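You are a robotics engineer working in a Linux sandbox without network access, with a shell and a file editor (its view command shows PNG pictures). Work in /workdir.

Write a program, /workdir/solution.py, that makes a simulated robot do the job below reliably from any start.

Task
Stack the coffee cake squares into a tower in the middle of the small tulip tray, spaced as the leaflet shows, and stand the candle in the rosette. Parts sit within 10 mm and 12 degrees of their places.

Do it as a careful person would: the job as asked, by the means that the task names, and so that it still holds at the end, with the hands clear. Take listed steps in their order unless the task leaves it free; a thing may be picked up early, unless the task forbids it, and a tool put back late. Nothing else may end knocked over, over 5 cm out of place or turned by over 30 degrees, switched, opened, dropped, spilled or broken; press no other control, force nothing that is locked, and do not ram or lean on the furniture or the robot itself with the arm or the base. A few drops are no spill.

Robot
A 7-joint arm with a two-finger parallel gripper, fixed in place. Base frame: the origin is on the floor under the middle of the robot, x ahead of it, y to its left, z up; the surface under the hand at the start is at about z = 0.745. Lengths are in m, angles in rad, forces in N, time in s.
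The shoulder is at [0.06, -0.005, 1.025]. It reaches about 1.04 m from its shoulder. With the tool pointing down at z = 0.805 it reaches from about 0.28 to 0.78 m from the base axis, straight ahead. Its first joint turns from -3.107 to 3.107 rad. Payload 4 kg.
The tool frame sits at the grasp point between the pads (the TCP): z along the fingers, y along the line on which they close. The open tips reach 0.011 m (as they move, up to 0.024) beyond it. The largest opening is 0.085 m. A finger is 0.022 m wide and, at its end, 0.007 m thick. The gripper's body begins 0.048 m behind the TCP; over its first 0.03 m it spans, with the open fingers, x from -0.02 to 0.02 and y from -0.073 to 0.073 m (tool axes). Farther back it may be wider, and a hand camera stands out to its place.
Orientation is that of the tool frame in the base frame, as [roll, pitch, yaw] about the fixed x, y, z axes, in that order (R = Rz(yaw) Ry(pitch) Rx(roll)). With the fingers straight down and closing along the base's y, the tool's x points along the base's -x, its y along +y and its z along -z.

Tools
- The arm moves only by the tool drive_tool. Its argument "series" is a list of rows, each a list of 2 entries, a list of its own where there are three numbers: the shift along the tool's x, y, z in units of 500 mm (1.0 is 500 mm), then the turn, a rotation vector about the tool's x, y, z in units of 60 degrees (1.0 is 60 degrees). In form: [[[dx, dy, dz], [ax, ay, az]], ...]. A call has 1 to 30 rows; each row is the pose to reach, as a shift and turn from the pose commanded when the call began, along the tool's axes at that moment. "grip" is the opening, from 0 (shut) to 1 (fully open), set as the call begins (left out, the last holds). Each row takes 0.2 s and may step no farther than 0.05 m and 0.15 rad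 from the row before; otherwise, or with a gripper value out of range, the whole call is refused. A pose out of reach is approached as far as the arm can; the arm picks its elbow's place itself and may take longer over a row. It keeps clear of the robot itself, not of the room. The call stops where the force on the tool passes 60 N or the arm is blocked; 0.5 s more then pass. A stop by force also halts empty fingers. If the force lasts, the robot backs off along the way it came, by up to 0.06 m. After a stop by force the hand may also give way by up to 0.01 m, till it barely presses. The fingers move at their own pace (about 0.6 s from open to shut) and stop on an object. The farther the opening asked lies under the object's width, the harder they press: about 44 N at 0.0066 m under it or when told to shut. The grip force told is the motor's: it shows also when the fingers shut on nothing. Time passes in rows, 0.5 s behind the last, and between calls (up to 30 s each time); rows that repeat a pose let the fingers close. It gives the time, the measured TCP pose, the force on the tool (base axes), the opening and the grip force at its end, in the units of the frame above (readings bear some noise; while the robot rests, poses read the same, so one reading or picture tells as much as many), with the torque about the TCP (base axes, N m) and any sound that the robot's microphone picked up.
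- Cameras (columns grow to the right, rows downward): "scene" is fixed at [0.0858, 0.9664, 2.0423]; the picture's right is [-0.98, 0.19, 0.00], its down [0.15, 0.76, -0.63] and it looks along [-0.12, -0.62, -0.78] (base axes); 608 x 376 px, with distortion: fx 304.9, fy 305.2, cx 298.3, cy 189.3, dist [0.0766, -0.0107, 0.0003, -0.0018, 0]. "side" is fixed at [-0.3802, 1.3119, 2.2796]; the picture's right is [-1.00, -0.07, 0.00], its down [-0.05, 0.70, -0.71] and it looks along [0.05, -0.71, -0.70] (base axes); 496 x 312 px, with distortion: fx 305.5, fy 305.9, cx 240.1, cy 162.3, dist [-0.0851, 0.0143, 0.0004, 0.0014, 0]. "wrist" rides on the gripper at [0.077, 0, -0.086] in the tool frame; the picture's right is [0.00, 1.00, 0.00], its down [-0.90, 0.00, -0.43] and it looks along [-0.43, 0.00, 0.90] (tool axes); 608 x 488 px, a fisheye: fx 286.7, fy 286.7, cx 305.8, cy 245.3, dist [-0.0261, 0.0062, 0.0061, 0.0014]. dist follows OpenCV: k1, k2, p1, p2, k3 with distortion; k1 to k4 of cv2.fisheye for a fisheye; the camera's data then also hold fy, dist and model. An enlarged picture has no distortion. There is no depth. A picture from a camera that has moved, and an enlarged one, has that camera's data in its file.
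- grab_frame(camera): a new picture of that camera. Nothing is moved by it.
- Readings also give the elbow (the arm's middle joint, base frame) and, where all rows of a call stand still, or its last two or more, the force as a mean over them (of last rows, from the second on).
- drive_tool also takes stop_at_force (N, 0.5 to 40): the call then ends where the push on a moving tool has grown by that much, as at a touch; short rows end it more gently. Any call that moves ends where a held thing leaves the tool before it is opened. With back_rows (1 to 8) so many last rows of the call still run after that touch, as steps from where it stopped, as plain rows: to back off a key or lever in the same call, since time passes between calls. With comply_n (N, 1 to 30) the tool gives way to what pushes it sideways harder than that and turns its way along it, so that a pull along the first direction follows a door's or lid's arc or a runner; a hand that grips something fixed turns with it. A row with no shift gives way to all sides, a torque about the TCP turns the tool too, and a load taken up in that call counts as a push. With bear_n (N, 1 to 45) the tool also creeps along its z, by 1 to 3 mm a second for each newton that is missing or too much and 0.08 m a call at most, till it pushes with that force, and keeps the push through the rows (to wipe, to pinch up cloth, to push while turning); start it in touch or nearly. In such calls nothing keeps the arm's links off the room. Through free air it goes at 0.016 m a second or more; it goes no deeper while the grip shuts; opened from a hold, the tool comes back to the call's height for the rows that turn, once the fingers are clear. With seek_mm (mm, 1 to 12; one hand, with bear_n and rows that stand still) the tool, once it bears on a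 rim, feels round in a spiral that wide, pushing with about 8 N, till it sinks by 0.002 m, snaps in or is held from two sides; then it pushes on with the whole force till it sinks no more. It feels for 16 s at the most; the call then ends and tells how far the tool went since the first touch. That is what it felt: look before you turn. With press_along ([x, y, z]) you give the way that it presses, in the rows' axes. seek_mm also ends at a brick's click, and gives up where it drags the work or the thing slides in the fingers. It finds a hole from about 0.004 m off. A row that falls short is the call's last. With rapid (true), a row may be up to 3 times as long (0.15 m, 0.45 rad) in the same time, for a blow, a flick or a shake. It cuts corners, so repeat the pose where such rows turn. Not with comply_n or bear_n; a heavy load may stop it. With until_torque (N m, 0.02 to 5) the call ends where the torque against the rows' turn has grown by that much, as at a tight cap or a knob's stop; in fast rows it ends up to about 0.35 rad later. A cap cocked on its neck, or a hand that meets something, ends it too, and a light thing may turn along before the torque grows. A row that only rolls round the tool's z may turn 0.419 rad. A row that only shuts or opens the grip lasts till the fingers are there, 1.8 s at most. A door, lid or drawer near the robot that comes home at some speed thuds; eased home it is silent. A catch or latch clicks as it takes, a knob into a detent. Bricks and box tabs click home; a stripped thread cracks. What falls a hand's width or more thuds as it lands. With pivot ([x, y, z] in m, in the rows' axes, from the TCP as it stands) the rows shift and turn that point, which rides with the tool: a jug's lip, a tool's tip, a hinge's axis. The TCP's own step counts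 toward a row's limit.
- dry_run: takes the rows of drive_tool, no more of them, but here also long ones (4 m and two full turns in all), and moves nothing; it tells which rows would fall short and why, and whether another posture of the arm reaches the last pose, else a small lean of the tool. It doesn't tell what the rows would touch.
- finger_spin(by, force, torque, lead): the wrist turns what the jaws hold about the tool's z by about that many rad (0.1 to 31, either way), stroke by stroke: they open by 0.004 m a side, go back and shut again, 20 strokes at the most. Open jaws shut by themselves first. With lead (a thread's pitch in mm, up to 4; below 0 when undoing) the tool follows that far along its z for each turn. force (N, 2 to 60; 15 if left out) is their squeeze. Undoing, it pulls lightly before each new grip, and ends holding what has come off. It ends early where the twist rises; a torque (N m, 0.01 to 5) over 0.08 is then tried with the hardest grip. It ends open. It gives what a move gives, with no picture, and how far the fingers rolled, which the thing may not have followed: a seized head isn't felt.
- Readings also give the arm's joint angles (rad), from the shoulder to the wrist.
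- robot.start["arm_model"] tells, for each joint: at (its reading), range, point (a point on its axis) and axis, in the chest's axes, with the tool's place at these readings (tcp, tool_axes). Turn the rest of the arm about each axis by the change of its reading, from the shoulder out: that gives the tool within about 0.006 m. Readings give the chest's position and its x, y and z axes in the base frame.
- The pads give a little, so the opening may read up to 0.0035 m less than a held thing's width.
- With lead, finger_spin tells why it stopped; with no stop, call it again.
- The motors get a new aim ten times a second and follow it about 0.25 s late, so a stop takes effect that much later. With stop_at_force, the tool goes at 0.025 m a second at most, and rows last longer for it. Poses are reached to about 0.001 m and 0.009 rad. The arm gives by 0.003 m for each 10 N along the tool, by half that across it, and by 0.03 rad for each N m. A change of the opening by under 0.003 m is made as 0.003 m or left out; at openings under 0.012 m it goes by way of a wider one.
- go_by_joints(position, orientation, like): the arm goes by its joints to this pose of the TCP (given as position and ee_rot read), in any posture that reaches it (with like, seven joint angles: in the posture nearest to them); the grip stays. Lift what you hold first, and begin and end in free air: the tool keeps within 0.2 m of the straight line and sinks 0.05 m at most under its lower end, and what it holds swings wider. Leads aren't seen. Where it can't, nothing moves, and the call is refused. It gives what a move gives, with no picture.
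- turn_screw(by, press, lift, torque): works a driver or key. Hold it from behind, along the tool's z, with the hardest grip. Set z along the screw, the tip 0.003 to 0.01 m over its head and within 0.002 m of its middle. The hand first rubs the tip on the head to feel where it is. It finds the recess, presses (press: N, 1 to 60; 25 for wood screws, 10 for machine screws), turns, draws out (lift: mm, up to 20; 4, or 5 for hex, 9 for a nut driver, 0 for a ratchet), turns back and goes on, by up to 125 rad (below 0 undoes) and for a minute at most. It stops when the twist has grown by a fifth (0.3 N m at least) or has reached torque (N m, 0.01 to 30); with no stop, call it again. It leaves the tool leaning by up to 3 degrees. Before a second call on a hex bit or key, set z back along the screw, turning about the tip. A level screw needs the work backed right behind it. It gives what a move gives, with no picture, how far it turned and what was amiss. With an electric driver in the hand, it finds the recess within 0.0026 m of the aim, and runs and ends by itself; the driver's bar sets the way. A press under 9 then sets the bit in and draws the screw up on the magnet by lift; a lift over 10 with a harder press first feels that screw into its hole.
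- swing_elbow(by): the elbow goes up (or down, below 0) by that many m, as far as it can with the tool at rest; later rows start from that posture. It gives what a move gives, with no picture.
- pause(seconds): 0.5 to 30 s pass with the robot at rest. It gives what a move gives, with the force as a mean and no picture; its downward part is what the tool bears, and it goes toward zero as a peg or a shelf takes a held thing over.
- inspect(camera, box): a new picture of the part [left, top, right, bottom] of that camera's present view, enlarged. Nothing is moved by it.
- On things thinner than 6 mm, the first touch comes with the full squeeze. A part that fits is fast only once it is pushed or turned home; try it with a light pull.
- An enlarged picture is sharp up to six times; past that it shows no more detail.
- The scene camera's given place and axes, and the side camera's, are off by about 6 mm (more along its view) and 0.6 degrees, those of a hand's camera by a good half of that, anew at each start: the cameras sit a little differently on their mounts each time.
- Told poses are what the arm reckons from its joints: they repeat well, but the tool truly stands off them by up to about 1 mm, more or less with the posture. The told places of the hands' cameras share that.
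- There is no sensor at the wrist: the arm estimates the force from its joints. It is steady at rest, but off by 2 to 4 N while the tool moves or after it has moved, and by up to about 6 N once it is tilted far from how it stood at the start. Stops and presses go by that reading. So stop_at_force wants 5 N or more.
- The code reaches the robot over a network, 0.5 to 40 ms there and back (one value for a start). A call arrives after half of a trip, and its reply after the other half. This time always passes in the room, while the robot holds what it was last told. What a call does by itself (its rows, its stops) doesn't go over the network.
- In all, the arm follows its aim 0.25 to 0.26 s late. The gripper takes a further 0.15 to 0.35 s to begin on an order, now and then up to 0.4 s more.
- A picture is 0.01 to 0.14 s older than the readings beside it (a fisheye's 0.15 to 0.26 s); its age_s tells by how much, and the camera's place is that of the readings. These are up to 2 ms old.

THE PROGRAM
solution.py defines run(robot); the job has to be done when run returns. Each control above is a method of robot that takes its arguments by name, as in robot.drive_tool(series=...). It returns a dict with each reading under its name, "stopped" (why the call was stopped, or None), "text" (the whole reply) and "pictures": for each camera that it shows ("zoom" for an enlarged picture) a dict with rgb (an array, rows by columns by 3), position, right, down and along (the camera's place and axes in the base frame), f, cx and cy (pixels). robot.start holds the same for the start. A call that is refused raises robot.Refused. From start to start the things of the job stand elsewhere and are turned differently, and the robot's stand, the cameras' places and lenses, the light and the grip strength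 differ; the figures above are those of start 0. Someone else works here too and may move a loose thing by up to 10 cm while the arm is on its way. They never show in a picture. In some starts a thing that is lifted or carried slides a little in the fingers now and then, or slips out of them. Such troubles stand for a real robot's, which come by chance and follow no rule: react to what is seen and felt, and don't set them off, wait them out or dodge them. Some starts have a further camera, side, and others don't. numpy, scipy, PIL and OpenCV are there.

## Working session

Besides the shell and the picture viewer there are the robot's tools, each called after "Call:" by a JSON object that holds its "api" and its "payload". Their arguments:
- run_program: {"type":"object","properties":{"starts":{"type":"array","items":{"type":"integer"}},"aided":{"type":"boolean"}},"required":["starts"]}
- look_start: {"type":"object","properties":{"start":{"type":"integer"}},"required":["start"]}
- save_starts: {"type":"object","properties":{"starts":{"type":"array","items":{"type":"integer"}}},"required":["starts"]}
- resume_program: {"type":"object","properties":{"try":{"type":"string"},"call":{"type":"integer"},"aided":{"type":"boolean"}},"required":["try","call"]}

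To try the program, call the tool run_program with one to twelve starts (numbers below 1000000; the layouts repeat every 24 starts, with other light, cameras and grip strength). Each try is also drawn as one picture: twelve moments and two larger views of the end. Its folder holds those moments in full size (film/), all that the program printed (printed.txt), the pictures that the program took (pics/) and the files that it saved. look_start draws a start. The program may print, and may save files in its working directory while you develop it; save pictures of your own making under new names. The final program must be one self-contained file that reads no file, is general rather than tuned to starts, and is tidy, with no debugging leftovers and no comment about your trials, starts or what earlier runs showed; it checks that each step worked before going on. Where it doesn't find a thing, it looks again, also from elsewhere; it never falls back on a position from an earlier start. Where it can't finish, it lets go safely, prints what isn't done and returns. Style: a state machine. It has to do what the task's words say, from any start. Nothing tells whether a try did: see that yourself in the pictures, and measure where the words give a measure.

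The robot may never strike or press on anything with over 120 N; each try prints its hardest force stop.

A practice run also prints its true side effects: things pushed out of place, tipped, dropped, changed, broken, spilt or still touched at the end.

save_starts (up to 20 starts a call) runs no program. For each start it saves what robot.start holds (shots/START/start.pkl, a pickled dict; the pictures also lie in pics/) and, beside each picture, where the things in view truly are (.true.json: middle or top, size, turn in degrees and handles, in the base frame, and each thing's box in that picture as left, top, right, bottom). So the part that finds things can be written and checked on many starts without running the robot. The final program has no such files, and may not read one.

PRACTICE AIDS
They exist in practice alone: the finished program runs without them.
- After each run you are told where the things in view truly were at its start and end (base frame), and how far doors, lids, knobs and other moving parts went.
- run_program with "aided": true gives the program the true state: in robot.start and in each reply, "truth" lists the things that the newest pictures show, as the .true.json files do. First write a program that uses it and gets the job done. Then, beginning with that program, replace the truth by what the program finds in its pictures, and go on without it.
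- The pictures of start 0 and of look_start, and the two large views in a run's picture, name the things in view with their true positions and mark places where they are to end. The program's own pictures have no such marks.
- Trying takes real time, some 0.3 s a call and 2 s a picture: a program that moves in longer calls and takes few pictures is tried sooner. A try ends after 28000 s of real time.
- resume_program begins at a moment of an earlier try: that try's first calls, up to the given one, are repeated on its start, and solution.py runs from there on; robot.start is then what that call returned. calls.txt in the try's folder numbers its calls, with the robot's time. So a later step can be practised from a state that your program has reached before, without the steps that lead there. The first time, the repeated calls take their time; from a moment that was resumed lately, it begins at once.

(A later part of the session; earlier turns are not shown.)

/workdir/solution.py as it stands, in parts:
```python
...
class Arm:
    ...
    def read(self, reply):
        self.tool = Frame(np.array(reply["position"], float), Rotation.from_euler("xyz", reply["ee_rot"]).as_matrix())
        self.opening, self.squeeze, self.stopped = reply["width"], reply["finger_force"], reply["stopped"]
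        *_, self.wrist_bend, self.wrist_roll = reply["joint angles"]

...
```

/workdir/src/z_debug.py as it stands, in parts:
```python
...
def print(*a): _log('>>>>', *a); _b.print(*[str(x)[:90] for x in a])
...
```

View /workdir/runs/049_start5049/film.png

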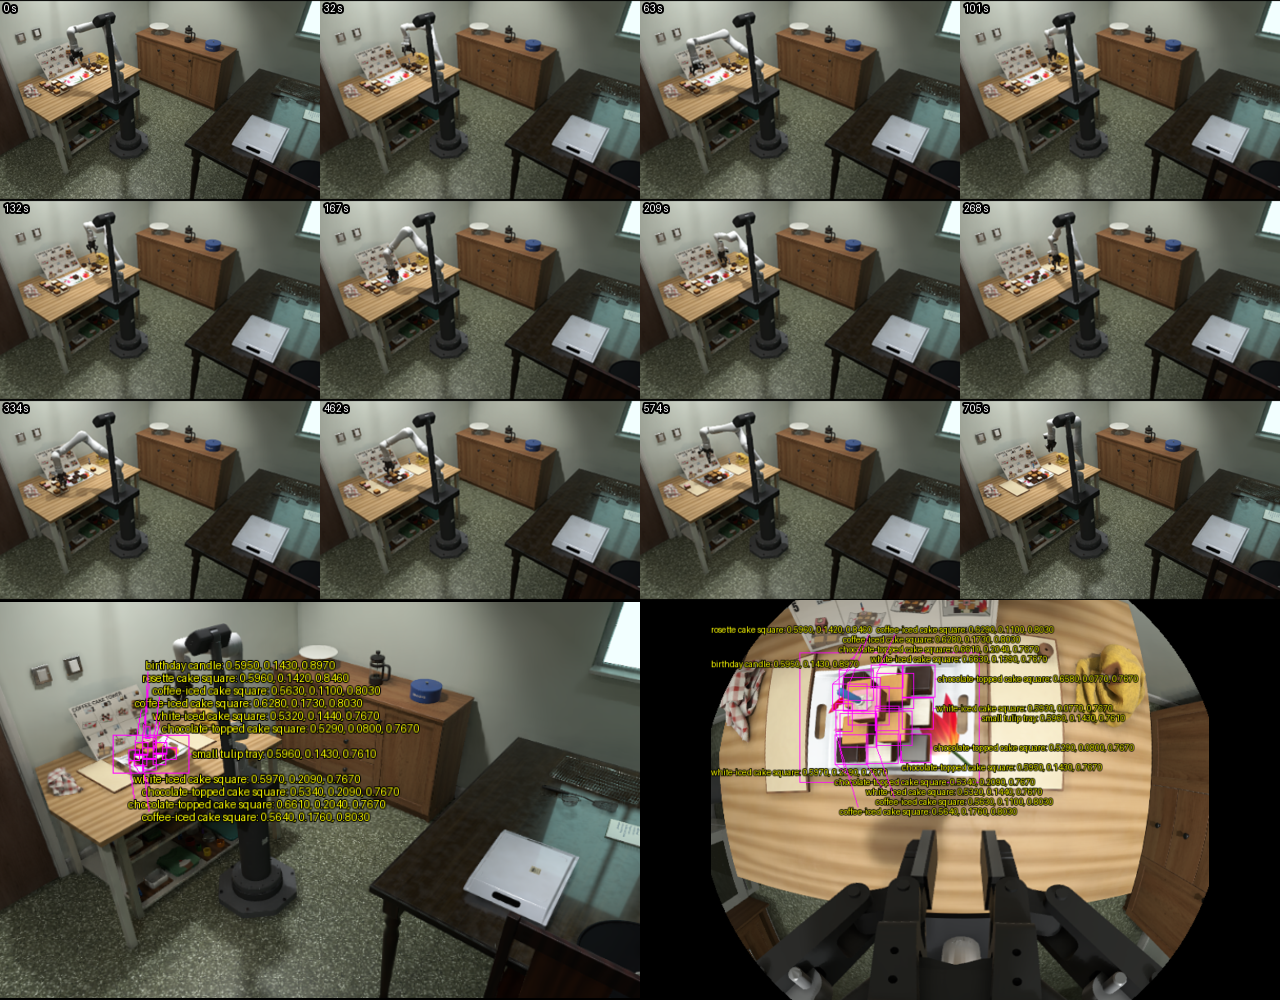

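Call:
{"api": "run_program", "payload": {"starts": [5052,5053,5054,5055,5056,5057,5058,5059,5060,5061,5062,5063]}}

```text
start 5052: the program ran to its end; ended at 776 s after 555 calls; force stops 0; side effects: none; picture: runs/050_start5052/film.png
truly, at the start (base frame, m): small tulip tray middle [0.595, -0.063, 0.761], turned -89.0 degrees; chocolate-topped cake square middle [0.646, -0.286, 0.773], turned -88.0 degrees; white-iced cake square middle [0.489, -0.4, 0.773], turned 162.0 degrees; white-iced cake square middle [0.655, 0.164, 0.773], turned -91.0 degrees; white-iced cake square middle [0.486, -0.287, 0.773], turned -83.0 degrees; chocolate-topped cake square middle [0.566, -0.368, 0.773], turned -84.0 degrees; chocolate-topped cake square middle [0.726, -0.285, 0.773], turned -85.0 degrees; white-iced cake square middle [0.495, 0.164, 0.773], turned -91.0 degrees; chocolate-topped cake square middle [0.571, 0.256, 0.773], turned -73.0 degrees; chocolate-topped cake square middle [0.646, -0.368, 0.773], turned -87.0 degrees; coffee-iced cake square middle [0.593, 0.153, 0.773], turned -90.0 degrees; coffee-iced cake square middle [0.495, 0.246, 0.773], turned -89.0 degrees; coffee-iced cake square middle [0.735, 0.246, 0.773], turned -93.0 degrees; coffee-iced cake square middle [0.566, -0.286, 0.773], turned -84.0 degrees; rosette cake square middle [0.655, 0.246, 0.78], turned -96.0 degrees; birthday candle middle [0.726, -0.367, 0.798], turned -90.0 degrees
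truly, at the end (base frame, m): small tulip tray middle [0.595, -0.063, 0.761], turned -89.0 degrees; chocolate-topped cake square middle [0.66, -0.126, 0.767], turned -89.0 degrees; white-iced cake square middle [0.661, -0.06, 0.767], turned 91.0 degrees; white-iced cake square middle [0.595, -0.129, 0.767], turned -89.0 degrees; white-iced cake square middle [0.529, -0.062, 0.767], turned -179.0 degrees; chocolate-topped cake square middle [0.531, -0.129, 0.767], turned -89.0 degrees; chocolate-topped cake square middle [0.528, 0.0, 0.767], turned -179.0 degrees; white-iced cake square middle [0.592, 0.002, 0.767], turned -89.0 degrees; chocolate-topped cake square middle [0.594, -0.064, 0.767], turned -89.0 degrees; chocolate-topped cake square middle [0.658, 0.002, 0.767], turned -89.0 degrees; coffee-iced cake square middle [0.626, -0.029, 0.803], turned 91.0 degrees; coffee-iced cake square middle [0.626, -0.095, 0.803], turned -89.0 degrees; coffee-iced cake square middle [0.562, -0.03, 0.803], turned -89.0 degrees; coffee-iced cake square middle [0.563, -0.096, 0.803], turned -89.0 degrees; rosette cake square middle [0.594, -0.063, 0.846], turned -89.0 degrees; birthday candle middle [0.593, -0.06, 0.896], turned -146.0 degrees
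approach: the white square is not where it was expected
Done: the tower stands and the candle is in the rosette.

start 5053: the program ran to its end; ended at 631 s after 476 calls; force stops 0; side effects: none; picture: runs/050_start5053/film.png
truly, at the start (base frame, m): small tulip tray middle [0.58, -0.06, 0.761], turned -90.0 degrees; chocolate-topped cake square middle [0.655, -0.284, 0.773], turned -88.0 degrees; white-iced cake square middle [0.495, -0.366, 0.773], turned -94.0 degrees; white-iced cake square middle [0.655, 0.164, 0.773], turned -91.0 degrees; white-iced cake square middle [0.495, -0.284, 0.773], turned -83.0 degrees; chocolate-topped cake square middle [0.575, -0.366, 0.773], turned -84.0 degrees; chocolate-topped cake square middle [0.735, -0.284, 0.773], turned -85.0 degrees; white-iced cake square middle [0.495, 0.164, 0.773], turned -91.0 degrees; chocolate-topped cake square middle [0.575, 0.246, 0.773], turned -90.0 degrees; chocolate-topped cake square middle [0.655, -0.366, 0.773], turned -88.0 degrees; coffee-iced cake square middle [0.575, 0.164, 0.773], turned -96.0 degrees; coffee-iced cake square middle [0.495, 0.246, 0.773], turned -89.0 degrees; coffee-iced cake square middle [0.735, 0.246, 0.773], turned -93.0 degrees; coffee-iced cake square middle [0.575, -0.284, 0.773], turned -85.0 degrees; rosette cake square middle [0.646, 0.271, 0.78], turned -136.0 degrees; birthday candle middle [0.735, -0.366, 0.798], turned -90.0 degrees
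truly, at the end (base frame, m): small tulip tray middle [0.58, -0.06, 0.761], turned -90.0 degrees; chocolate-topped cake square middle [0.642, -0.124, 0.767], turned -91.0 degrees; white-iced cake square middle [0.646, -0.059, 0.767], turned -180.0 degrees; white-iced cake square middle [0.578, -0.126, 0.767], turned -90.0 degrees; white-iced cake square middle [0.514, -0.059, 0.767], turned 180.0 degrees; chocolate-topped cake square middle [0.515, -0.124, 0.767], turned -90.0 degrees; chocolate-topped cake square middle [0.514, 0.004, 0.767], turned -180.0 degrees; white-iced cake square middle [0.58, 0.006, 0.767], turned -90.0 degrees; chocolate-topped cake square middle [0.579, -0.06, 0.767], turned -90.0 degrees; chocolate-topped cake square middle [0.643, 0.004, 0.767], turned -90.0 degrees; coffee-iced cake square middle [0.61, -0.093, 0.803], turned -90.0 degrees; coffee-iced cake square middle [0.547, -0.092, 0.803], turned -90.0 degrees; coffee-iced cake square middle [0.547, -0.027, 0.803], turned -90.0 degrees; coffee-iced cake square middle [0.611, -0.026, 0.803], turned -180.0 degrees; rosette cake square middle [0.577, -0.06, 0.846], turned 180.0 degrees; birthday candle middle [0.58, -0.061, 0.896], turned 113.0 degrees
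Done: the tower stands and the candle is in the rosette.

start 5054: the program ran to its end; ended at 634 s after 482 calls; force stops 0; side effects: none; picture: runs/050_start5054/film.png
truly, at the start (base frame, m): small tulip tray middle [0.58, -0.06, 0.761], turned -90.0 degrees; chocolate-topped cake square middle [0.659, -0.275, 0.773], turned -58.0 degrees; white-iced cake square middle [0.535, -0.454, 0.763], turned -171.0 degrees; white-iced cake square middle [0.655, 0.164, 0.773], turned -91.0 degrees; white-iced cake square middle [0.495, -0.284, 0.773], turned -83.0 degrees; chocolate-topped cake square middle [0.575, -0.366, 0.773], turned -84.0 degrees; chocolate-topped cake square middle [0.735, -0.284, 0.773], turned -85.0 degrees; white-iced cake square middle [0.495, 0.164, 0.773], turned -91.0 degrees; chocolate-topped cake square middle [0.575, 0.246, 0.773], turned -90.0 degrees; chocolate-topped cake square middle [0.655, -0.366, 0.773], turned -88.0 degrees; coffee-iced cake square middle [0.575, 0.164, 0.773], turned -96.0 degrees; coffee-iced cake square middle [0.495, 0.246, 0.773], turned -89.0 degrees; coffee-iced cake square middle [0.735, 0.246, 0.773], turned -93.0 degrees; coffee-iced cake square middle [0.575, -0.284, 0.773], turned -85.0 degrees; rosette cake square middle [0.655, 0.246, 0.78], turned -96.0 degrees; birthday candle middle [0.735, -0.366, 0.798], turned -90.0 degrees
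truly, at the end (base frame, m): small tulip tray middle [0.58, -0.06, 0.761], turned -90.0 degrees; chocolate-topped cake square middle [0.643, -0.124, 0.767], turned 0.0 degrees; white-iced cake square middle [0.645, -0.059, 0.767], turned -180.0 degrees; white-iced cake square middle [0.578, -0.126, 0.767], turned -90.0 degrees; white-iced cake square middle [0.513, -0.058, 0.767], turned -180.0 degrees; chocolate-topped cake square middle [0.515, -0.124, 0.767], turned -90.0 degrees; chocolate-topped cake square middle [0.515, 0.004, 0.767], turned -180.0 degrees; white-iced cake square middle [0.579, 0.005, 0.767], turned -90.0 degrees; chocolate-topped cake square middle [0.579, -0.06, 0.767], turned -90.0 degrees; chocolate-topped cake square middle [0.644, 0.004, 0.767], turned -90.0 degrees; coffee-iced cake square middle [0.611, -0.092, 0.803], turned -90.0 degrees; coffee-iced cake square middle [0.547, -0.092, 0.803], turned -90.0 degrees; coffee-iced cake square middle [0.548, -0.026, 0.803], turned -90.0 degrees; coffee-iced cake square middle [0.612, -0.027, 0.803], turned -180.0 degrees; rosette cake square middle [0.579, -0.061, 0.846], turned -90.0 degrees; birthday candle middle [0.579, -0.064, 0.896], turned 121.0 degrees
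Done: the tower stands and the candle is in the rosette.

start 5055: the program ran to its end; ended at 635 s after 462 calls; force stops 0; side effects: none; picture: runs/050_start5055/film.png
truly, at the start (base frame, m): small tulip tray middle [0.541, -0.085, 0.761], turned 6.0 degrees; chocolate-topped cake square middle [0.655, -0.284, 0.773], turned -88.0 degrees; white-iced cake square middle [0.495, -0.366, 0.773], turned -94.0 degrees; white-iced cake square middle [0.649, 0.164, 0.773], turned -93.0 degrees; white-iced cake square middle [0.495, -0.284, 0.773], turned -83.0 degrees; chocolate-topped cake square middle [0.561, -0.367, 0.773], turned -178.0 degrees; chocolate-topped cake square middle [0.735, -0.284, 0.773], turned -85.0 degrees; white-iced cake square middle [0.489, 0.169, 0.773], turned -93.0 degrees; chocolate-topped cake square middle [0.571, 0.249, 0.773], turned -92.0 degrees; chocolate-topped cake square middle [0.655, -0.366, 0.773], turned -88.0 degrees; coffee-iced cake square middle [0.569, 0.167, 0.773], turned -98.0 degrees; coffee-iced cake square middle [0.491, 0.251, 0.773], turned -91.0 degrees; coffee-iced cake square middle [0.731, 0.244, 0.773], turned -95.0 degrees; coffee-iced cake square middle [0.575, -0.284, 0.773], turned -85.0 degrees; rosette cake square middle [0.651, 0.246, 0.78], turned -98.0 degrees; birthday candle middle [0.735, -0.366, 0.798], turned -90.0 degrees
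truly, at the end (base frame, m): small tulip tray middle [0.541, -0.085, 0.761], turned 6.0 degrees; chocolate-topped cake square middle [0.596, -0.014, 0.767], turned -84.0 degrees; white-iced cake square middle [0.533, -0.018, 0.767], turned -84.0 degrees; white-iced cake square middle [0.606, -0.076, 0.767], turned -174.0 degrees; white-iced cake square middle [0.547, -0.15, 0.767], turned -84.0 degrees; chocolate-topped cake square middle [0.611, -0.141, 0.767], turned -174.0 degrees; chocolate-topped cake square middle [0.484, -0.154, 0.767], turned 96.0 degrees; white-iced cake square middle [0.475, -0.091, 0.767], turned -174.0 degrees; chocolate-topped cake square middle [0.54, -0.084, 0.767], turned -84.0 degrees; chocolate-topped cake square middle [0.471, -0.026, 0.767], turned -174.0 degrees; coffee-iced cake square middle [0.567, -0.049, 0.803], turned -84.0 degrees; coffee-iced cake square middle [0.577, -0.111, 0.803], turned -174.0 degrees; coffee-iced cake square middle [0.511, -0.119, 0.803], turned -173.0 degrees; coffee-iced cake square middle [0.504, -0.056, 0.803], turned -84.0 degrees; rosette cake square middle [0.54, -0.084, 0.846], turned -83.0 degrees; birthday candle middle [0.536, -0.084, 0.896], turned 85.0 degrees
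Done: the tower stands and the candle is in the rosette.

start 5056: the program ran to its end; ended at 671 s after 483 calls; force stops 0; side effects: none; picture: runs/050_start5056/film.png
truly, at the start (base frame, m): small tulip tray middle [0.58, -0.06, 0.761], turned -90.0 degrees; chocolate-topped cake square middle [0.655, -0.284, 0.773], turned -88.0 degrees; white-iced cake square middle [0.513, -0.444, 0.763], turned -21.0 degrees; white-iced cake square middle [0.655, 0.164, 0.773], turned -91.0 degrees; white-iced cake square middle [0.495, -0.284, 0.773], turned -83.0 degrees; chocolate-topped cake square middle [0.575, -0.366, 0.773], turned -84.0 degrees; chocolate-topped cake square middle [0.735, -0.284, 0.773], turned -85.0 degrees; white-iced cake square middle [0.495, 0.164, 0.773], turned -91.0 degrees; chocolate-topped cake square middle [0.575, 0.246, 0.773], turned -90.0 degrees; chocolate-topped cake square middle [0.655, -0.366, 0.773], turned -88.0 degrees; coffee-iced cake square middle [0.566, 0.16, 0.773], turned 51.0 degrees; coffee-iced cake square middle [0.495, 0.246, 0.773], turned -89.0 degrees; coffee-iced cake square middle [0.735, 0.246, 0.773], turned -93.0 degrees; coffee-iced cake square middle [0.575, -0.284, 0.773], turned -85.0 degrees; rosette cake square middle [0.641, 0.265, 0.78], turned 101.0 degrees; birthday candle middle [0.735, -0.366, 0.798], turned -90.0 degrees
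truly, at the end (base frame, m): small tulip tray middle [0.58, -0.06, 0.761], turned -90.0 degrees; chocolate-topped cake square middle [0.643, -0.124, 0.767], turned -90.0 degrees; white-iced cake square middle [0.646, -0.06, 0.767], turned -90.0 degrees; white-iced cake square middle [0.579, -0.126, 0.767], turned -90.0 degrees; white-iced cake square middle [0.514, -0.059, 0.767], turned -180.0 degrees; chocolate-topped cake square middle [0.515, -0.124, 0.767], turned -90.0 degrees; chocolate-topped cake square middle [0.515, 0.005, 0.767], turned -180.0 degrees; white-iced cake square middle [0.579, 0.007, 0.767], turned -90.0 degrees; chocolate-topped cake square middle [0.579, -0.06, 0.767], turned -90.0 degrees; chocolate-topped cake square middle [0.644, 0.004, 0.767], turned -90.0 degrees; coffee-iced cake square middle [0.546, -0.092, 0.803], turned 0.0 degrees; coffee-iced cake square middle [0.611, -0.092, 0.803], turned -90.0 degrees; coffee-iced cake square middle [0.546, -0.028, 0.803], turned -180.0 degrees; coffee-iced cake square middle [0.613, -0.027, 0.803], turned -179.0 degrees; rosette cake square middle [0.579, -0.06, 0.846], turned 90.0 degrees; birthday candle middle [0.576, -0.061, 0.896], turned 114.0 degrees
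lower: the tray has moved
Done: the tower stands and the candle is in the rosette.

start 5057: the program ran to its end; ended at 719 s after 513 calls; force stops 0; side effects: none; picture: runs/050_start5057/film.png
truly, at the start (base frame, m): small tulip tray middle [0.584, 0.027, 0.761], turned -88.0 degrees; chocolate-topped cake square middle [0.647, -0.196, 0.773], turned -88.0 degrees; white-iced cake square middle [0.488, -0.278, 0.773], turned -94.0 degrees; white-iced cake square middle [0.653, 0.269, 0.773], turned -88.0 degrees; white-iced cake square middle [0.487, -0.196, 0.773], turned -83.0 degrees; chocolate-topped cake square middle [0.568, -0.278, 0.773], turned -84.0 degrees; chocolate-topped cake square middle [0.727, -0.195, 0.773], turned -85.0 degrees; white-iced cake square middle [0.493, 0.262, 0.773], turned -89.0 degrees; chocolate-topped cake square middle [0.569, 0.347, 0.773], turned -87.0 degrees; chocolate-topped cake square middle [0.648, -0.278, 0.773], turned -87.0 degrees; coffee-iced cake square middle [0.573, 0.266, 0.773], turned -93.0 degrees; coffee-iced cake square middle [0.489, 0.344, 0.773], turned -86.0 degrees; coffee-iced cake square middle [0.729, 0.355, 0.773], turned -90.0 degrees; coffee-iced cake square middle [0.567, -0.196, 0.773], turned -84.0 degrees; rosette cake square middle [0.649, 0.351, 0.78], turned -93.0 degrees; birthday candle middle [0.728, -0.277, 0.798], turned -90.0 degrees
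truly, at the end (base frame, m): small tulip tray middle [0.584, 0.027, 0.761], turned -88.0 degrees; chocolate-topped cake square middle [0.584, 0.026, 0.767], turned -88.0 degrees; white-iced cake square middle [0.58, 0.092, 0.767], turned -87.0 degrees; white-iced cake square middle [0.585, -0.04, 0.767], turned -88.0 degrees; white-iced cake square middle [0.518, 0.023, 0.767], turned 92.0 degrees; chocolate-topped cake square middle [0.521, -0.04, 0.767], turned -88.0 degrees; chocolate-topped cake square middle [0.517, 0.088, 0.767], turned 2.0 degrees; white-iced cake square middle [0.65, 0.028, 0.767], turned 2.0 degrees; chocolate-topped cake square middle [0.65, -0.034, 0.767], turned -88.0 degrees; chocolate-topped cake square middle [0.644, 0.094, 0.767], turned 92.0 degrees; coffee-iced cake square middle [0.553, -0.007, 0.803], turned -87.0 degrees; coffee-iced cake square middle [0.615, 0.058, 0.803], turned 2.0 degrees; coffee-iced cake square middle [0.55, 0.059, 0.803], turned 92.0 degrees; coffee-iced cake square middle [0.616, -0.004, 0.803], turned -87.0 degrees; rosette cake square middle [0.584, 0.026, 0.846], turned -88.0 degrees; birthday candle middle [0.581, 0.024, 0.896], turned 152.0 degrees
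grip: the grip on the chocolate square is not sound
Done: the tower stands and the candle is in the rosette.

start 5058: the program ran to its end; ended at 618 s after 467 calls; force stops 0; side effects: none; picture: runs/050_start5058/film.png
truly, at the start (base frame, m): small tulip tray middle [0.58, 0.04, 0.761], turned -90.0 degrees; chocolate-topped cake square middle [0.655, -0.184, 0.773], turned -88.0 degrees; white-iced cake square middle [0.497, -0.281, 0.773], turned 156.0 degrees; white-iced cake square middle [0.654, 0.264, 0.773], turned -91.0 degrees; white-iced cake square middle [0.495, -0.184, 0.773], turned -83.0 degrees; chocolate-topped cake square middle [0.575, -0.266, 0.773], turned -84.0 degrees; chocolate-topped cake square middle [0.735, -0.184, 0.773], turned -85.0 degrees; white-iced cake square middle [0.494, 0.265, 0.773], turned -92.0 degrees; chocolate-topped cake square middle [0.574, 0.347, 0.773], turned -91.0 degrees; chocolate-topped cake square middle [0.655, -0.266, 0.773], turned -88.0 degrees; coffee-iced cake square middle [0.574, 0.265, 0.773], turned -97.0 degrees; coffee-iced cake square middle [0.494, 0.347, 0.773], turned -90.0 degrees; coffee-iced cake square middle [0.734, 0.345, 0.773], turned -94.0 degrees; coffee-iced cake square middle [0.575, -0.184, 0.773], turned -85.0 degrees; rosette cake square middle [0.654, 0.346, 0.78], turned -97.0 degrees; candle board middle [0.615, -0.225, 0.759], turned -90.0 degrees
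truly, at the end (base frame, m): small tulip tray middle [0.58, 0.04, 0.761], turned -90.0 degrees; chocolate-topped cake square middle [0.58, 0.039, 0.767], turned -90.0 degrees; white-iced cake square middle [0.579, -0.026, 0.767], turned -180.0 degrees; white-iced cake square middle [0.579, 0.106, 0.767], turned -90.0 degrees; white-iced cake square middle [0.647, 0.039, 0.767], turned 0.0 degrees; chocolate-topped cake square middle [0.515, -0.024, 0.767], turned -91.0 degrees; chocolate-topped cake square middle [0.516, 0.103, 0.767], turned 0.0 degrees; white-iced cake square middle [0.514, 0.037, 0.767], turned 0.0 degrees; chocolate-topped cake square middle [0.643, 0.104, 0.767], turned -90.0 degrees; chocolate-topped cake square middle [0.643, -0.024, 0.767], turned -90.0 degrees; coffee-iced cake square middle [0.547, 0.007, 0.803], turned -90.0 degrees; coffee-iced cake square middle [0.613, 0.07, 0.803], turned 0.0 degrees; coffee-iced cake square middle [0.546, 0.071, 0.803], turned 0.0 degrees; coffee-iced cake square middle [0.611, 0.008, 0.803], turned -90.0 degrees; rosette cake square middle [0.579, 0.039, 0.846], turned -90.0 degrees; birthday candle middle [0.578, 0.038, 0.897], turned 148.0 degrees
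Done: the tower stands and the candle is in the rosette.

start 5059: the program ran to its end; ended at 637 s after 471 calls; force stops 0; side effects: none; picture: runs/050_start5059/film.png
truly, at the start (base frame, m): small tulip tray middle [0.59, -0.063, 0.761], turned -89.0 degrees; chocolate-topped cake square middle [0.655, -0.284, 0.773], turned -88.0 degrees; white-iced cake square middle [0.495, -0.366, 0.773], turned -94.0 degrees; white-iced cake square middle [0.655, 0.164, 0.773], turned -91.0 degrees; white-iced cake square middle [0.495, -0.284, 0.773], turned -83.0 degrees; chocolate-topped cake square middle [0.575, -0.366, 0.773], turned -84.0 degrees; chocolate-topped cake square middle [0.735, -0.284, 0.773], turned -85.0 degrees; white-iced cake square middle [0.495, 0.164, 0.773], turned -91.0 degrees; chocolate-topped cake square middle [0.575, 0.246, 0.773], turned -90.0 degrees; chocolate-topped cake square middle [0.655, -0.366, 0.773], turned -88.0 degrees; coffee-iced cake square middle [0.575, 0.164, 0.773], turned -96.0 degrees; coffee-iced cake square middle [0.495, 0.246, 0.773], turned -89.0 degrees; coffee-iced cake square middle [0.735, 0.246, 0.773], turned -93.0 degrees; coffee-iced cake square middle [0.575, -0.284, 0.773], turned -85.0 degrees; rosette cake square middle [0.655, 0.246, 0.78], turned -96.0 degrees; birthday candle middle [0.735, -0.366, 0.798], turned -90.0 degrees
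truly, at the end (base frame, m): small tulip tray middle [0.59, -0.063, 0.761], turned -89.0 degrees; chocolate-topped cake square middle [0.655, -0.127, 0.767], turned -89.0 degrees; white-iced cake square middle [0.656, -0.061, 0.767], turned -180.0 degrees; white-iced cake square middle [0.589, -0.129, 0.767], turned -89.0 degrees; white-iced cake square middle [0.526, -0.065, 0.767], turned 1.0 degrees; chocolate-topped cake square middle [0.525, -0.129, 0.767], turned -89.0 degrees; chocolate-topped cake square middle [0.524, 0.0, 0.767], turned -180.0 degrees; white-iced cake square middle [0.589, 0.002, 0.767], turned -90.0 degrees; chocolate-topped cake square middle [0.588, -0.063, 0.767], turned -90.0 degrees; chocolate-topped cake square middle [0.653, 0.002, 0.767], turned -90.0 degrees; coffee-iced cake square middle [0.621, -0.095, 0.803], turned -89.0 degrees; coffee-iced cake square middle [0.557, -0.095, 0.803], turned -90.0 degrees; coffee-iced cake square middle [0.557, -0.029, 0.803], turned -89.0 degrees; coffee-iced cake square middle [0.621, -0.03, 0.803], turned -179.0 degrees; rosette cake square middle [0.589, -0.064, 0.846], turned -90.0 degrees; birthday candle middle [0.587, -0.064, 0.897], turned 89.0 degrees
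Done: the tower stands and the candle is in the rosette.

start 5060: the program ran to its end; ended at 626 s after 477 calls; force stops 0; side effects: none; picture: runs/050_start5060/film.png
truly, at the start (base frame, m): small tulip tray middle [0.598, -0.065, 0.761], turned -91.0 degrees; chocolate-topped cake square middle [0.655, -0.284, 0.773], turned -88.0 degrees; white-iced cake square middle [0.495, -0.366, 0.773], turned -94.0 degrees; white-iced cake square middle [0.655, 0.164, 0.773], turned -91.0 degrees; white-iced cake square middle [0.495, -0.284, 0.773], turned -83.0 degrees; chocolate-topped cake square middle [0.575, -0.366, 0.773], turned -84.0 degrees; chocolate-topped cake square middle [0.735, -0.284, 0.773], turned -85.0 degrees; white-iced cake square middle [0.495, 0.164, 0.773], turned -91.0 degrees; chocolate-topped cake square middle [0.575, 0.246, 0.773], turned -90.0 degrees; chocolate-topped cake square middle [0.655, -0.366, 0.773], turned -88.0 degrees; coffee-iced cake square middle [0.575, 0.164, 0.773], turned -96.0 degrees; coffee-iced cake square middle [0.495, 0.246, 0.773], turned -89.0 degrees; coffee-iced cake square middle [0.735, 0.246, 0.773], turned -93.0 degrees; coffee-iced cake square middle [0.575, -0.284, 0.773], turned -85.0 degrees; rosette cake square middle [0.655, 0.246, 0.78], turned -96.0 degrees; birthday candle middle [0.735, -0.366, 0.798], turned -90.0 degrees
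truly, at the end (base frame, m): small tulip tray middle [0.598, -0.065, 0.761], turned -91.0 degrees; chocolate-topped cake square middle [0.663, -0.003, 0.767], turned -1.0 degrees; white-iced cake square middle [0.532, -0.063, 0.767], turned 178.0 degrees; white-iced cake square middle [0.599, 0.0, 0.767], turned -91.0 degrees; white-iced cake square middle [0.665, -0.066, 0.767], turned 178.0 degrees; chocolate-topped cake square middle [0.535, 0.0, 0.767], turned -92.0 degrees; chocolate-topped cake square middle [0.66, -0.131, 0.767], turned -91.0 degrees; white-iced cake square middle [0.595, -0.131, 0.767], turned -91.0 degrees; chocolate-topped cake square middle [0.597, -0.066, 0.767], turned -91.0 degrees; chocolate-topped cake square middle [0.533, -0.127, 0.767], turned -92.0 degrees; coffee-iced cake square middle [0.566, -0.033, 0.803], turned -92.0 degrees; coffee-iced cake square middle [0.63, -0.034, 0.803], turned -91.0 degrees; coffee-iced cake square middle [0.629, -0.101, 0.803], turned -90.0 degrees; coffee-iced cake square middle [0.566, -0.095, 0.803], turned 179.0 degrees; rosette cake square middle [0.596, -0.068, 0.846], turned -91.0 degrees; birthday candle middle [0.594, -0.065, 0.896], turned 141.0 degrees
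Done: the tower stands and the candle is in the rosette.

start 5061: the program ran to its end; ended at 648 s after 478 calls; force stops 0; side effects: none; picture: runs/050_start5061/film.png
truly, at the start (base frame, m): small tulip tray middle [0.58, -0.017, 0.761], turned -90.0 degrees; chocolate-topped cake square middle [0.655, -0.234, 0.773], turned -88.0 degrees; white-iced cake square middle [0.495, -0.316, 0.773], turned -94.0 degrees; white-iced cake square middle [0.655, 0.214, 0.773], turned -91.0 degrees; white-iced cake square middle [0.495, -0.234, 0.773], turned -83.0 degrees; chocolate-topped cake square middle [0.575, -0.316, 0.773], turned -84.0 degrees; chocolate-topped cake square middle [0.735, -0.234, 0.773], turned -85.0 degrees; white-iced cake square middle [0.495, 0.214, 0.773], turned -91.0 degrees; chocolate-topped cake square middle [0.575, 0.296, 0.773], turned -90.0 degrees; chocolate-topped cake square middle [0.655, -0.316, 0.773], turned -88.0 degrees; coffee-iced cake square middle [0.575, 0.214, 0.773], turned -96.0 degrees; coffee-iced cake square middle [0.495, 0.296, 0.773], turned -89.0 degrees; coffee-iced cake square middle [0.735, 0.296, 0.773], turned -93.0 degrees; coffee-iced cake square middle [0.575, -0.234, 0.773], turned -85.0 degrees; rosette cake square middle [0.655, 0.296, 0.78], turned -96.0 degrees; birthday candle middle [0.735, -0.316, 0.798], turned -90.0 degrees
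truly, at the end (base frame, m): small tulip tray middle [0.58, -0.017, 0.761], turned -90.0 degrees; chocolate-topped cake square middle [0.515, -0.08, 0.767], turned -1.0 degrees; white-iced cake square middle [0.643, -0.018, 0.767], turned -90.0 degrees; white-iced cake square middle [0.578, -0.083, 0.767], turned -90.0 degrees; white-iced cake square middle [0.513, -0.015, 0.767], turned -91.0 degrees; chocolate-topped cake square middle [0.642, -0.082, 0.767], turned -90.0 degrees; chocolate-topped cake square middle [0.514, 0.048, 0.767], turned 180.0 degrees; white-iced cake square middle [0.579, 0.049, 0.767], turned -90.0 degrees; chocolate-topped cake square middle [0.58, -0.017, 0.767], turned -90.0 degrees; chocolate-topped cake square middle [0.644, 0.047, 0.767], turned -91.0 degrees; coffee-iced cake square middle [0.61, -0.049, 0.803], turned -90.0 degrees; coffee-iced cake square middle [0.545, -0.049, 0.803], turned -91.0 degrees; coffee-iced cake square middle [0.548, 0.017, 0.803], turned -89.0 degrees; coffee-iced cake square middle [0.612, 0.013, 0.803], turned 90.0 degrees; rosette cake square middle [0.578, -0.018, 0.846], turned -90.0 degrees; birthday candle middle [0.576, -0.019, 0.896], turned 91.0 degrees
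Done: the tower stands and the candle is in the rosette.

start 5062: the program ran to its end; ended at 623 s after 471 calls; force stops 0; side effects: none; picture: runs/050_start5062/film.png
truly, at the start (base frame, m): small tulip tray middle [0.59, -0.059, 0.761], turned -87.0 degrees; chocolate-topped cake square middle [0.655, -0.284, 0.773], turned -88.0 degrees; white-iced cake square middle [0.495, -0.366, 0.773], turned -94.0 degrees; white-iced cake square middle [0.655, 0.164, 0.773], turned -91.0 degrees; white-iced cake square middle [0.495, -0.284, 0.773], turned -83.0 degrees; chocolate-topped cake square middle [0.575, -0.366, 0.773], turned -84.0 degrees; chocolate-topped cake square middle [0.735, -0.284, 0.773], turned -85.0 degrees; white-iced cake square middle [0.485, 0.166, 0.773], turned 84.0 degrees; chocolate-topped cake square middle [0.575, 0.246, 0.773], turned -90.0 degrees; chocolate-topped cake square middle [0.655, -0.366, 0.773], turned -88.0 degrees; coffee-iced cake square middle [0.575, 0.164, 0.773], turned -96.0 degrees; coffee-iced cake square middle [0.495, 0.246, 0.773], turned -89.0 degrees; coffee-iced cake square middle [0.735, 0.246, 0.773], turned -93.0 degrees; coffee-iced cake square middle [0.575, -0.284, 0.773], turned -85.0 degrees; rosette cake square middle [0.655, 0.246, 0.78], turned -96.0 degrees; birthday candle middle [0.735, -0.366, 0.798], turned -90.0 degrees
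truly, at the end (base frame, m): small tulip tray middle [0.59, -0.059, 0.761], turned -87.0 degrees; chocolate-topped cake square middle [0.657, -0.12, 0.767], turned -87.0 degrees; white-iced cake square middle [0.586, 0.007, 0.767], turned -87.0 degrees; white-iced cake square middle [0.525, -0.06, 0.767], turned -176.0 degrees; white-iced cake square middle [0.657, -0.055, 0.767], turned -177.0 degrees; chocolate-topped cake square middle [0.528, -0.126, 0.767], turned -87.0 degrees; chocolate-topped cake square middle [0.522, 0.002, 0.767], turned -177.0 degrees; white-iced cake square middle [0.592, -0.125, 0.767], turned 93.0 degrees; chocolate-topped cake square middle [0.589, -0.059, 0.767], turned -87.0 degrees; chocolate-topped cake square middle [0.651, 0.007, 0.767], turned -87.0 degrees; coffee-iced cake square middle [0.623, -0.089, 0.803], turned -87.0 degrees; coffee-iced cake square middle [0.622, -0.025, 0.803], turned -177.0 degrees; coffee-iced cake square middle [0.555, -0.028, 0.803], turned -176.0 degrees; coffee-iced cake square middle [0.559, -0.092, 0.803], turned -87.0 degrees; rosette cake square middle [0.59, -0.059, 0.846], turned -86.0 degrees; birthday candle middle [0.588, -0.062, 0.896], turned 140.0 degrees
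Done: the tower stands and the candle is in the rosette.

start 5063: the program ran to its end; ended at 642 s after 483 calls; force stops 0; side effects: none; picture: runs/050_start5063/film.png
truly, at the start (base frame, m): small tulip tray middle [0.594, 0.04, 0.761], turned -90.0 degrees; chocolate-topped cake square middle [0.655, -0.184, 0.773], turned -88.0 degrees; white-iced cake square middle [0.495, -0.266, 0.773], turned -94.0 degrees; white-iced cake square middle [0.655, 0.264, 0.773], turned -91.0 degrees; white-iced cake square middle [0.495, -0.184, 0.773], turned -83.0 degrees; chocolate-topped cake square middle [0.575, -0.266, 0.773], turned -84.0 degrees; chocolate-topped cake square middle [0.735, -0.184, 0.773], turned -85.0 degrees; white-iced cake square middle [0.495, 0.264, 0.773], turned -91.0 degrees; chocolate-topped cake square middle [0.575, 0.346, 0.773], turned -90.0 degrees; chocolate-topped cake square middle [0.655, -0.266, 0.773], turned -88.0 degrees; coffee-iced cake square middle [0.575, 0.264, 0.773], turned -96.0 degrees; coffee-iced cake square middle [0.471, 0.343, 0.773], turned 97.0 degrees; coffee-iced cake square middle [0.735, 0.346, 0.773], turned -93.0 degrees; coffee-iced cake square middle [0.575, -0.184, 0.773], turned -85.0 degrees; rosette cake square middle [0.655, 0.346, 0.78], turned -96.0 degrees; candle board middle [0.615, -0.225, 0.759], turned -90.0 degrees
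truly, at the end (base frame, m): small tulip tray middle [0.594, 0.04, 0.761], turned -90.0 degrees; chocolate-topped cake square middle [0.593, 0.04, 0.767], turned -90.0 degrees; white-iced cake square middle [0.594, 0.106, 0.767], turned -90.0 degrees; white-iced cake square middle [0.593, -0.025, 0.767], turned -90.0 degrees; white-iced cake square middle [0.66, 0.039, 0.767], turned 0.0 degrees; chocolate-topped cake square middle [0.529, -0.024, 0.767], turned -90.0 degrees; chocolate-topped cake square middle [0.53, 0.106, 0.767], turned 0.0 degrees; white-iced cake square middle [0.529, 0.041, 0.767], turned -89.0 degrees; chocolate-topped cake square middle [0.657, 0.105, 0.767], turned -90.0 degrees; chocolate-topped cake square middle [0.657, -0.024, 0.767], turned -89.0 degrees; coffee-iced cake square middle [0.626, 0.07, 0.803], turned 0.0 degrees; coffee-iced cake square middle [0.562, 0.009, 0.803], turned 90.0 degrees; coffee-iced cake square middle [0.56, 0.072, 0.803], turned 0.0 degrees; coffee-iced cake square middle [0.626, 0.009, 0.803], turned -90.0 degrees; rosette cake square middle [0.593, 0.041, 0.846], turned -90.0 degrees; birthday candle middle [0.593, 0.04, 0.897], turned 149.0 degrees
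Done: the tower stands and the candle is in the rosette.
```

```bash
cd /workdir && cat > meas050.py <<'E'
import numpy as np
K = "c w w w c c w c c f f f f r".split()
D = {
5052: ((595,-63,-89), "660 -126 -89;661 -60 91;595 -129 -89;529 -62 -179;531 -129 -89;528 0 -179;592 2 -89;594 -64 -89;658 2 -89;626 -29 91;626 -95 -89;562 -30 -89;563 -96 -89;594 -63 -89", (593,-60)),
5053: ((580,-60,-90), "642 -124 -91;646 -59 -180;578 -126 -90;514 -59 180;515 -124 -90;514 4 -180;580 6 -90;579 -60 -90;643 4 -90;610 -93 -90;547 -92 -90;547 -27 -90;611 -26 -180;577 -60 180", (580,-61)),
5054: ((580,-60,-90), "643 -124 0;645 -59 -180;578 -126 -90;513 -58 -180;515 -124 -90;515 4 -180;579 5 -90;579 -60 -90;644 4 -90;611 -92 -90;547 -92 -90;548 -26 -90;612 -27 -180;579 -61 -90", (579,-64)),
5055: ((541,-85,6), "596 -14 -84;533 -18 -84;606 -76 -174;547 -150 -84;611 -141 -174;484 -154 96;475 -91 -174;540 -84 -84;471 -26 -174;567 -49 -84;577 -111 -174;511 -119 -173;504 -56 -84;540 -84 -83", (536,-84)),
5056: ((580,-60,-90), "643 -124 -90;646 -60 -90;579 -126 -90;514 -59 -180;515 -124 -90;515 5 -180;579 7 -90;579 -60 -90;644 4 -90;546 -92 0;611 -92 -90;546 -28 -180;613 -27 -179;579 -60 90", (576,-61)),
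5057: ((584,27,-88), "584 26 -88;580 92 -87;585 -40 -88;518 23 92;521 -40 -88;517 88 2;650 28 2;650 -34 -88;644 94 92;553 -7 -87;615 58 2;550 59 92;616 -4 -87;584 26 -88", (581,24)),
5058: ((580,40,-90), "580 39 -90;579 -26 -180;579 106 -90;647 39 0;515 -24 -91;516 103 0;514 37 0;643 104 -90;643 -24 -90;547 7 -90;613 70 0;546 71 0;611 8 -90;579 39 -90", (578,38)),
5059: ((590,-63,-89), "655 -127 -89;656 -61 -180;589 -129 -89;526 -65 1;525 -129 -89;524 0 -180;589 2 -90;588 -63 -90;653 2 -90;621 -95 -89;557 -95 -90;557 -29 -89;621 -30 -179;589 -64 -90", (587,-64)),
5060: ((598,-65,-91), "663 -3 -1;532 -63 178;599 0 -91;665 -66 178;535 0 -92;660 -131 -91;595 -131 -91;597 -66 -91;533 -127 -92;566 -33 -92;630 -34 -91;629 -101 -90;566 -95 179;596 -68 -91", (594,-65)),
5061: ((580,-17,-90), "515 -80 -1;643 -18 -90;578 -83 -90;513 -15 -91;642 -82 -90;514 48 180;579 49 -90;580 -17 -90;644 47 -91;610 -49 -90;545 -49 -91;548 17 -89;612 13 90;578 -18 -90", (576,-19)),
5062: ((590,-59,-87), "657 -120 -87;586 7 -87;525 -60 -176;657 -55 -177;528 -126 -87;522 2 -177;592 -125 93;589 -59 -87;651 7 -87;623 -89 -87;622 -25 -177;555 -28 -176;559 -92 -87;590 -59 -86", (588,-62)),
5063: ((594,40,-90), "593 40 -90;594 106 -90;593 -25 -90;660 39 0;529 -24 -90;530 106 0;529 41 -89;657 105 -90;657 -24 -89;626 70 0;562 9 90;560 72 0;626 9 -90;593 41 -90", (593,40)),
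}
E
sed -n '/^P = 64/,$p' meas044.py >> meas050.py && python meas050.py
echo; for r in runs/049_* runs/050_*; do cmp -s $r/solution.py solution.py || echo "differs $r"; grep -v '^Done' $r/printed.txt | sed "s|^|$(basename $r): |"; done
echo; head -5 runs/050_start5057/calls.txt | cut -c1-200; ls runs/050_start5057/pics | sort -n | tail -8; cat runs/050_start5057/pics/$(ls runs/050_start5057/pics | grep json | sort -n | tail -1) | head -c 700
```

```text
5052 places filled 14 worst mm 2.9 worst deg 0 candle mm 3.6
5053 places filled 14 worst mm 3.0 worst deg 1 candle mm 1.0
5054 places filled 14 worst mm 3.6 worst deg 0 candle mm 4.1
5055 places filled 14 worst mm 3.6 worst deg 1 candle mm 5.1
5056 places filled 14 worst mm 3.2 worst deg 1 candle mm 4.1
5057 places filled 14 worst mm 3.3 worst deg 1 candle mm 4.2
5058 places filled 14 worst mm 3.6 worst deg 1 candle mm 2.8
5059 places filled 14 worst mm 2.9 worst deg 1 candle mm 3.2
5060 places filled 14 worst mm 3.6 worst deg 1 candle mm 4.0
5061 places filled 14 worst mm 3.6 worst deg 1 candle mm 4.5
5062 places filled 14 worst mm 3.2 worst deg 1 candle mm 3.6
5063 places filled 14 worst mm 2.2 worst deg 1 candle mm 1.0

049_start5043: grip: the coffee square slipped out of the fingers
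049_start5044: approach: the coffee square nearby is not where it was expected
049_start5048: approach: the rosette square is not where it was expected
049_start5049: grip: the chocolate square slipped out of the fingers
049_start5049: approach: the coffee square is not where it was expected
050_start5052: approach: the white square is not where it was expected
050_start5056: lower: the tray has moved
050_start5057: grip: the grip on the chocolate square is not sound

1 7.7 s go_by_joints
2 9.1 s drive_tool
3 9.1 s grab_frame
4 15.2 s drive_tool
5 16.2 s drive_tool
556_wrist.json
556_wrist.png
559_wrist.json
559_wrist.png
561_wrist.json
561_wrist.png
563_wrist.json
563_wrist.png
{"position": [0.5119, 0.0987, 1.0895], "right": [0.7121, 0.702, 0.004], "down": [0.6463, -0.6578, 0.3868], "along": [0.2742, -0.2728, -0.9222], "f": 286.7, "cx": 305.8, "cy": 245.3, "fy": 286.7, "dist": [-0.0261, 0.0062, 0.0061, 0.0014], "model": "fisheye", "age_s": 0.193}
```

```bash
cd /workdir && md5sum solution.py && wc -l solution.py && python -c "import ast;ast.parse(open('solution.py').read());print('parses')" && ls runs | tail -26 && grep -n "open(\|import \|pickle\|truth\|savez\|imwrite" solution.py; ls runs/050_start5063 runs/050_start5063/pics | tail -40; tail -15 runs/050_start5063/printed.txt
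```

```text
133c912b3dd6d02c8ca215d348ee0ba1  solution.py
1671 solution.py
parses
048_start3104
048_start3105
049_start5040
049_start5041
049_start5042
049_start5043
049_start5044
049_start5045
049_start5046
049_start5047
049_start5048
049_start5049
049_start5050
049_start5051
050_start5052
050_start5053
050_start5054
050_start5055
050_start5056
050_start5057
050_start5058
050_start5059
050_start5060
050_start5061
050_start5062
050_start5063
6:from collections import Counter
7:from dataclasses import dataclass, replace
8:from functools import lru_cache
9:from itertools import product
11:import cv2
12:import numpy as np
13:from scipy.ndimage import maximum_filter
14:from scipy.spatial.transform import Rotation
453_wrist.json
453_wrist.png
457_wrist.json
457_wrist.png
459_wrist.json
459_wrist.png
461_wrist.json
461_wrist.png
471_wrist.json
471_wrist.png
474_wrist.json
474_wrist.png
481_wrist.json
481_wrist.png
484_wrist.json
484_wrist.png
486_wrist.json
486_wrist.png
489_wrist.json
489_wrist.png
492_wrist.json
492_wrist.png
496_wrist.json
496_wrist.png
498_wrist.json
498_wrist.png
500_wrist.json
500_wrist.png
510_wrist.json
510_wrist.png
512_wrist.json
512_wrist.png
521_wrist.json
521_wrist.png
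523_wrist.json
523_wrist.png
526_wrist.json
526_wrist.png
528_wrist.json
528_wrist.png
Done: the tower stands and the candle is in the rosette.
```

```bash
cd /workdir && grep -n "^def \|^class \|    def " solution.py
```

```text
45:def unit(vector):
49:def wrap(angle, period=2 * np.pi):
53:def ramp(value, zero, one):
57:def band(value, rise, full, fall, zero):
61:def turn(vector):
66:class Frame:
71:    def out(self, points):
74:    def local(self, points):
77:    def shifted(self, shift):
80:    def nudged(self, step, axes=np.eye(3)):
84:    def carried(self, before, after):
90:    def yaw(self):
94:    def tilt(self):
99:class Box(Frame):
103:    def boxes(self):
107:    def height(self):
111:    def entry(self, origin, rays):
118:    def distance(self, points):
123:    def column(self):
129:    def skin(self, spacing):
136:def cake_faces():
161:class Cake(Frame):
166:    def pinched(self, way, opening):
171:    def body(self):
175:    def boxes(self):
179:    def outline(self, eye):
202:def spokes(angles):
207:class Candle(Frame):
211:    def pinched(self, way, opening):
214:    def part(self, low, high, radius):
218:    def body(self):
222:    def holder(self):
226:    def boxes(self):
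229:    def outline(self, eye):
249:def name_of(thing):
253:def tray_rim():
255:    def half_rim(lead):
268:class Tray(Frame):
271:    def holds(self, thing):
275:    def boxes(self):
283:    def outline(self, eye):
288:def finger_reach(opening):
293:def hand_boxes(tool, opening):
314:def colour_classes(rgb, white):
336:def lens_radius(angle, distortion):
346:def pixel_rays(shape, focal, middle, distortion):
355:class View:
358:    def __init__(self, picture, hand, mount, white):
376:    def hide(self, boxes):
379:    def depth(self, boxes):
390:    def project(self, points, camera=None):
396:    def lookup(self, points, depth):
404:    def find_edges(self, pixels, normals, sign, reach):
418:def sights_of(views, others=()):
425:class Fit:
433:def fit_outline(make, sights, spread, reaches, camera=lambda step, view: view.camera):
472:def grid_over(area, spacing, height):
477:def fit_tray(tray, sights, spread=(0.01, 0.01, 0.1), reaches=(0.008, 0.004, 0.002)):
481:def search_tray(sights, table):
499:def calibrate(tray, views):
506:def colour_cast(tray, views):
532:def cake_colours(centres, axes, sights):
556:def candle_colours(centres, axes, sights):
570:def colour_scores(thing, centres, axes, sights):
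577:def climb(thing, sights, spread, axes=np.eye(3), rounds=6):
591:class Sighting:
599:    def colour(self):
603:    def merit(self):
607:    def sure(self):
613:def sight(thing, sights, spread, axes=np.eye(3)):
620:def best_of(sightings):
624:def sight_near(thing, sights, spread, axes=np.eye(3), span=(0, 1)):
634:def sight_resting(thing, sights):
645:def overlap(thing, others):
651:def tipped(tips, ways):
662:def cake_seeds(sights, area, feet, postures, kinds, others):
687:def rests(cake, table, others):
694:def find_cakes(views, area, table, known, missing, thorough):
718:def either_way(candle):
724:def find_candle(views, area, table, known):
761:class Handling:
786:def handling(thing):
790:def tool_axes(yaw, roll, lean):
795:def attitude(tool):
803:def apart(one, other):
809:def raised(tool, height):
815:def strain(tool):
832:def within_reach(tool):
839:def between(start, end):
847:def leaning_less(pose, ends):
855:def hand_skin(opening):
863:class Obstacles:
866:    def __init__(self, things):
871:    def beyond(self, points, margin):
881:    def room(self, tool, shape):
889:    def lift(self, points, margin=0.016):
895:    def route(self, start, end, shape):
906:    def fit_hand(self, tool, opening, slack, least_room=LEAST_ROOM, least_headroom=PLANNED_HEADROOM):
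921:def grasps(thing):
940:def equivalents(goal):
946:def ways_to_rest(cake, spot):
954:def facing_robot(thing, spot):
960:def blind(goal, drop):
965:def misfit(thing, goal):
974:def in_the_way(thing, others, depth=0.0):
981:def lying_on(thing, others):
986:class Move:
996:class Planner:
999:    def __init__(self):
1003:    def effort(self, tool, hover):
1011:    def drop(self, held, goals, obstacles, tool):
1023:    def move(self, tasks, scene):
1048:    def taking(self, grasp, manner, obstacles):
1063:class Upset(Exception):
1066:    def __init__(self, what, spot):
1071:class Arm:
1074:    def __init__(self, robot):
1080:    def read(self, reply):
1085:    def call(self, control, **arguments):
1092:    def cargo(self):
1096:    def shape(self):
1105:    def contorted(self):
1110:    def slanted(self):
1114:    def unfold(self, tool):
1120:    def drive(self, poses, **options):
1126:    def follow(self, waypoints, gently=False):
1142:    def review_stop(self):
1151:    def set_opening(self, opening):
1154:    def wait_for_fingers(self):
1165:    def close(self, manner):
1176:    def feels_cargo(self):
1179:    def look(self):
1183:    def check_cargo(self, view, others):
1217:def stations_around(spot):
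1228:def area_around(spot, radius=0.2):
1232:def within(area, thing):
1236:class Job:
1242:    def __init__(self, robot):
1259:    def run(self):
1273:    def scene(self):
1277:    def missing(self):
1280:    def goal(self, place):
1289:    def progress(self, strict=True):
1306:    def travel(self, tool):
1312:    def look_from(self, stations):
1325:    def update_tray(self, views):
1337:    def update_things(self, views, area, thorough):
1362:    def note_homes(self):
1374:    def check_tray(self, view):
1382:    def find_again(self, thing, view):
1396:    def check_neighbours(self, view):
1409:    def check_rosette(self, view):
1419:    def free_spots(self, thing):
1429:    def aside(self, thing):
1435:    def move_aside(self, things, scene):
1441:    def hindrances(self, thing):
1443:        def free_without(others):
1451:    def make_way(self, things):
1460:    def choose_move(self, place, spare):
1481:    def aim(self):
1497:    def start(self):
1501:    def find_tray(self):
1515:    def parts_of_table(self):
1518:    def plan_searches(self, spot):
1523:    def search(self):
1532:    def plan(self):
1554:    def approach(self):
1572:    def grip(self):
1583:    def carry(self):
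1588:    def lower(self):
1608:    def release(self):
1619:    def check(self):
1633:    def recover(self, upset, state):
1648:    def wind_up(self):
1670:def run(robot):
```

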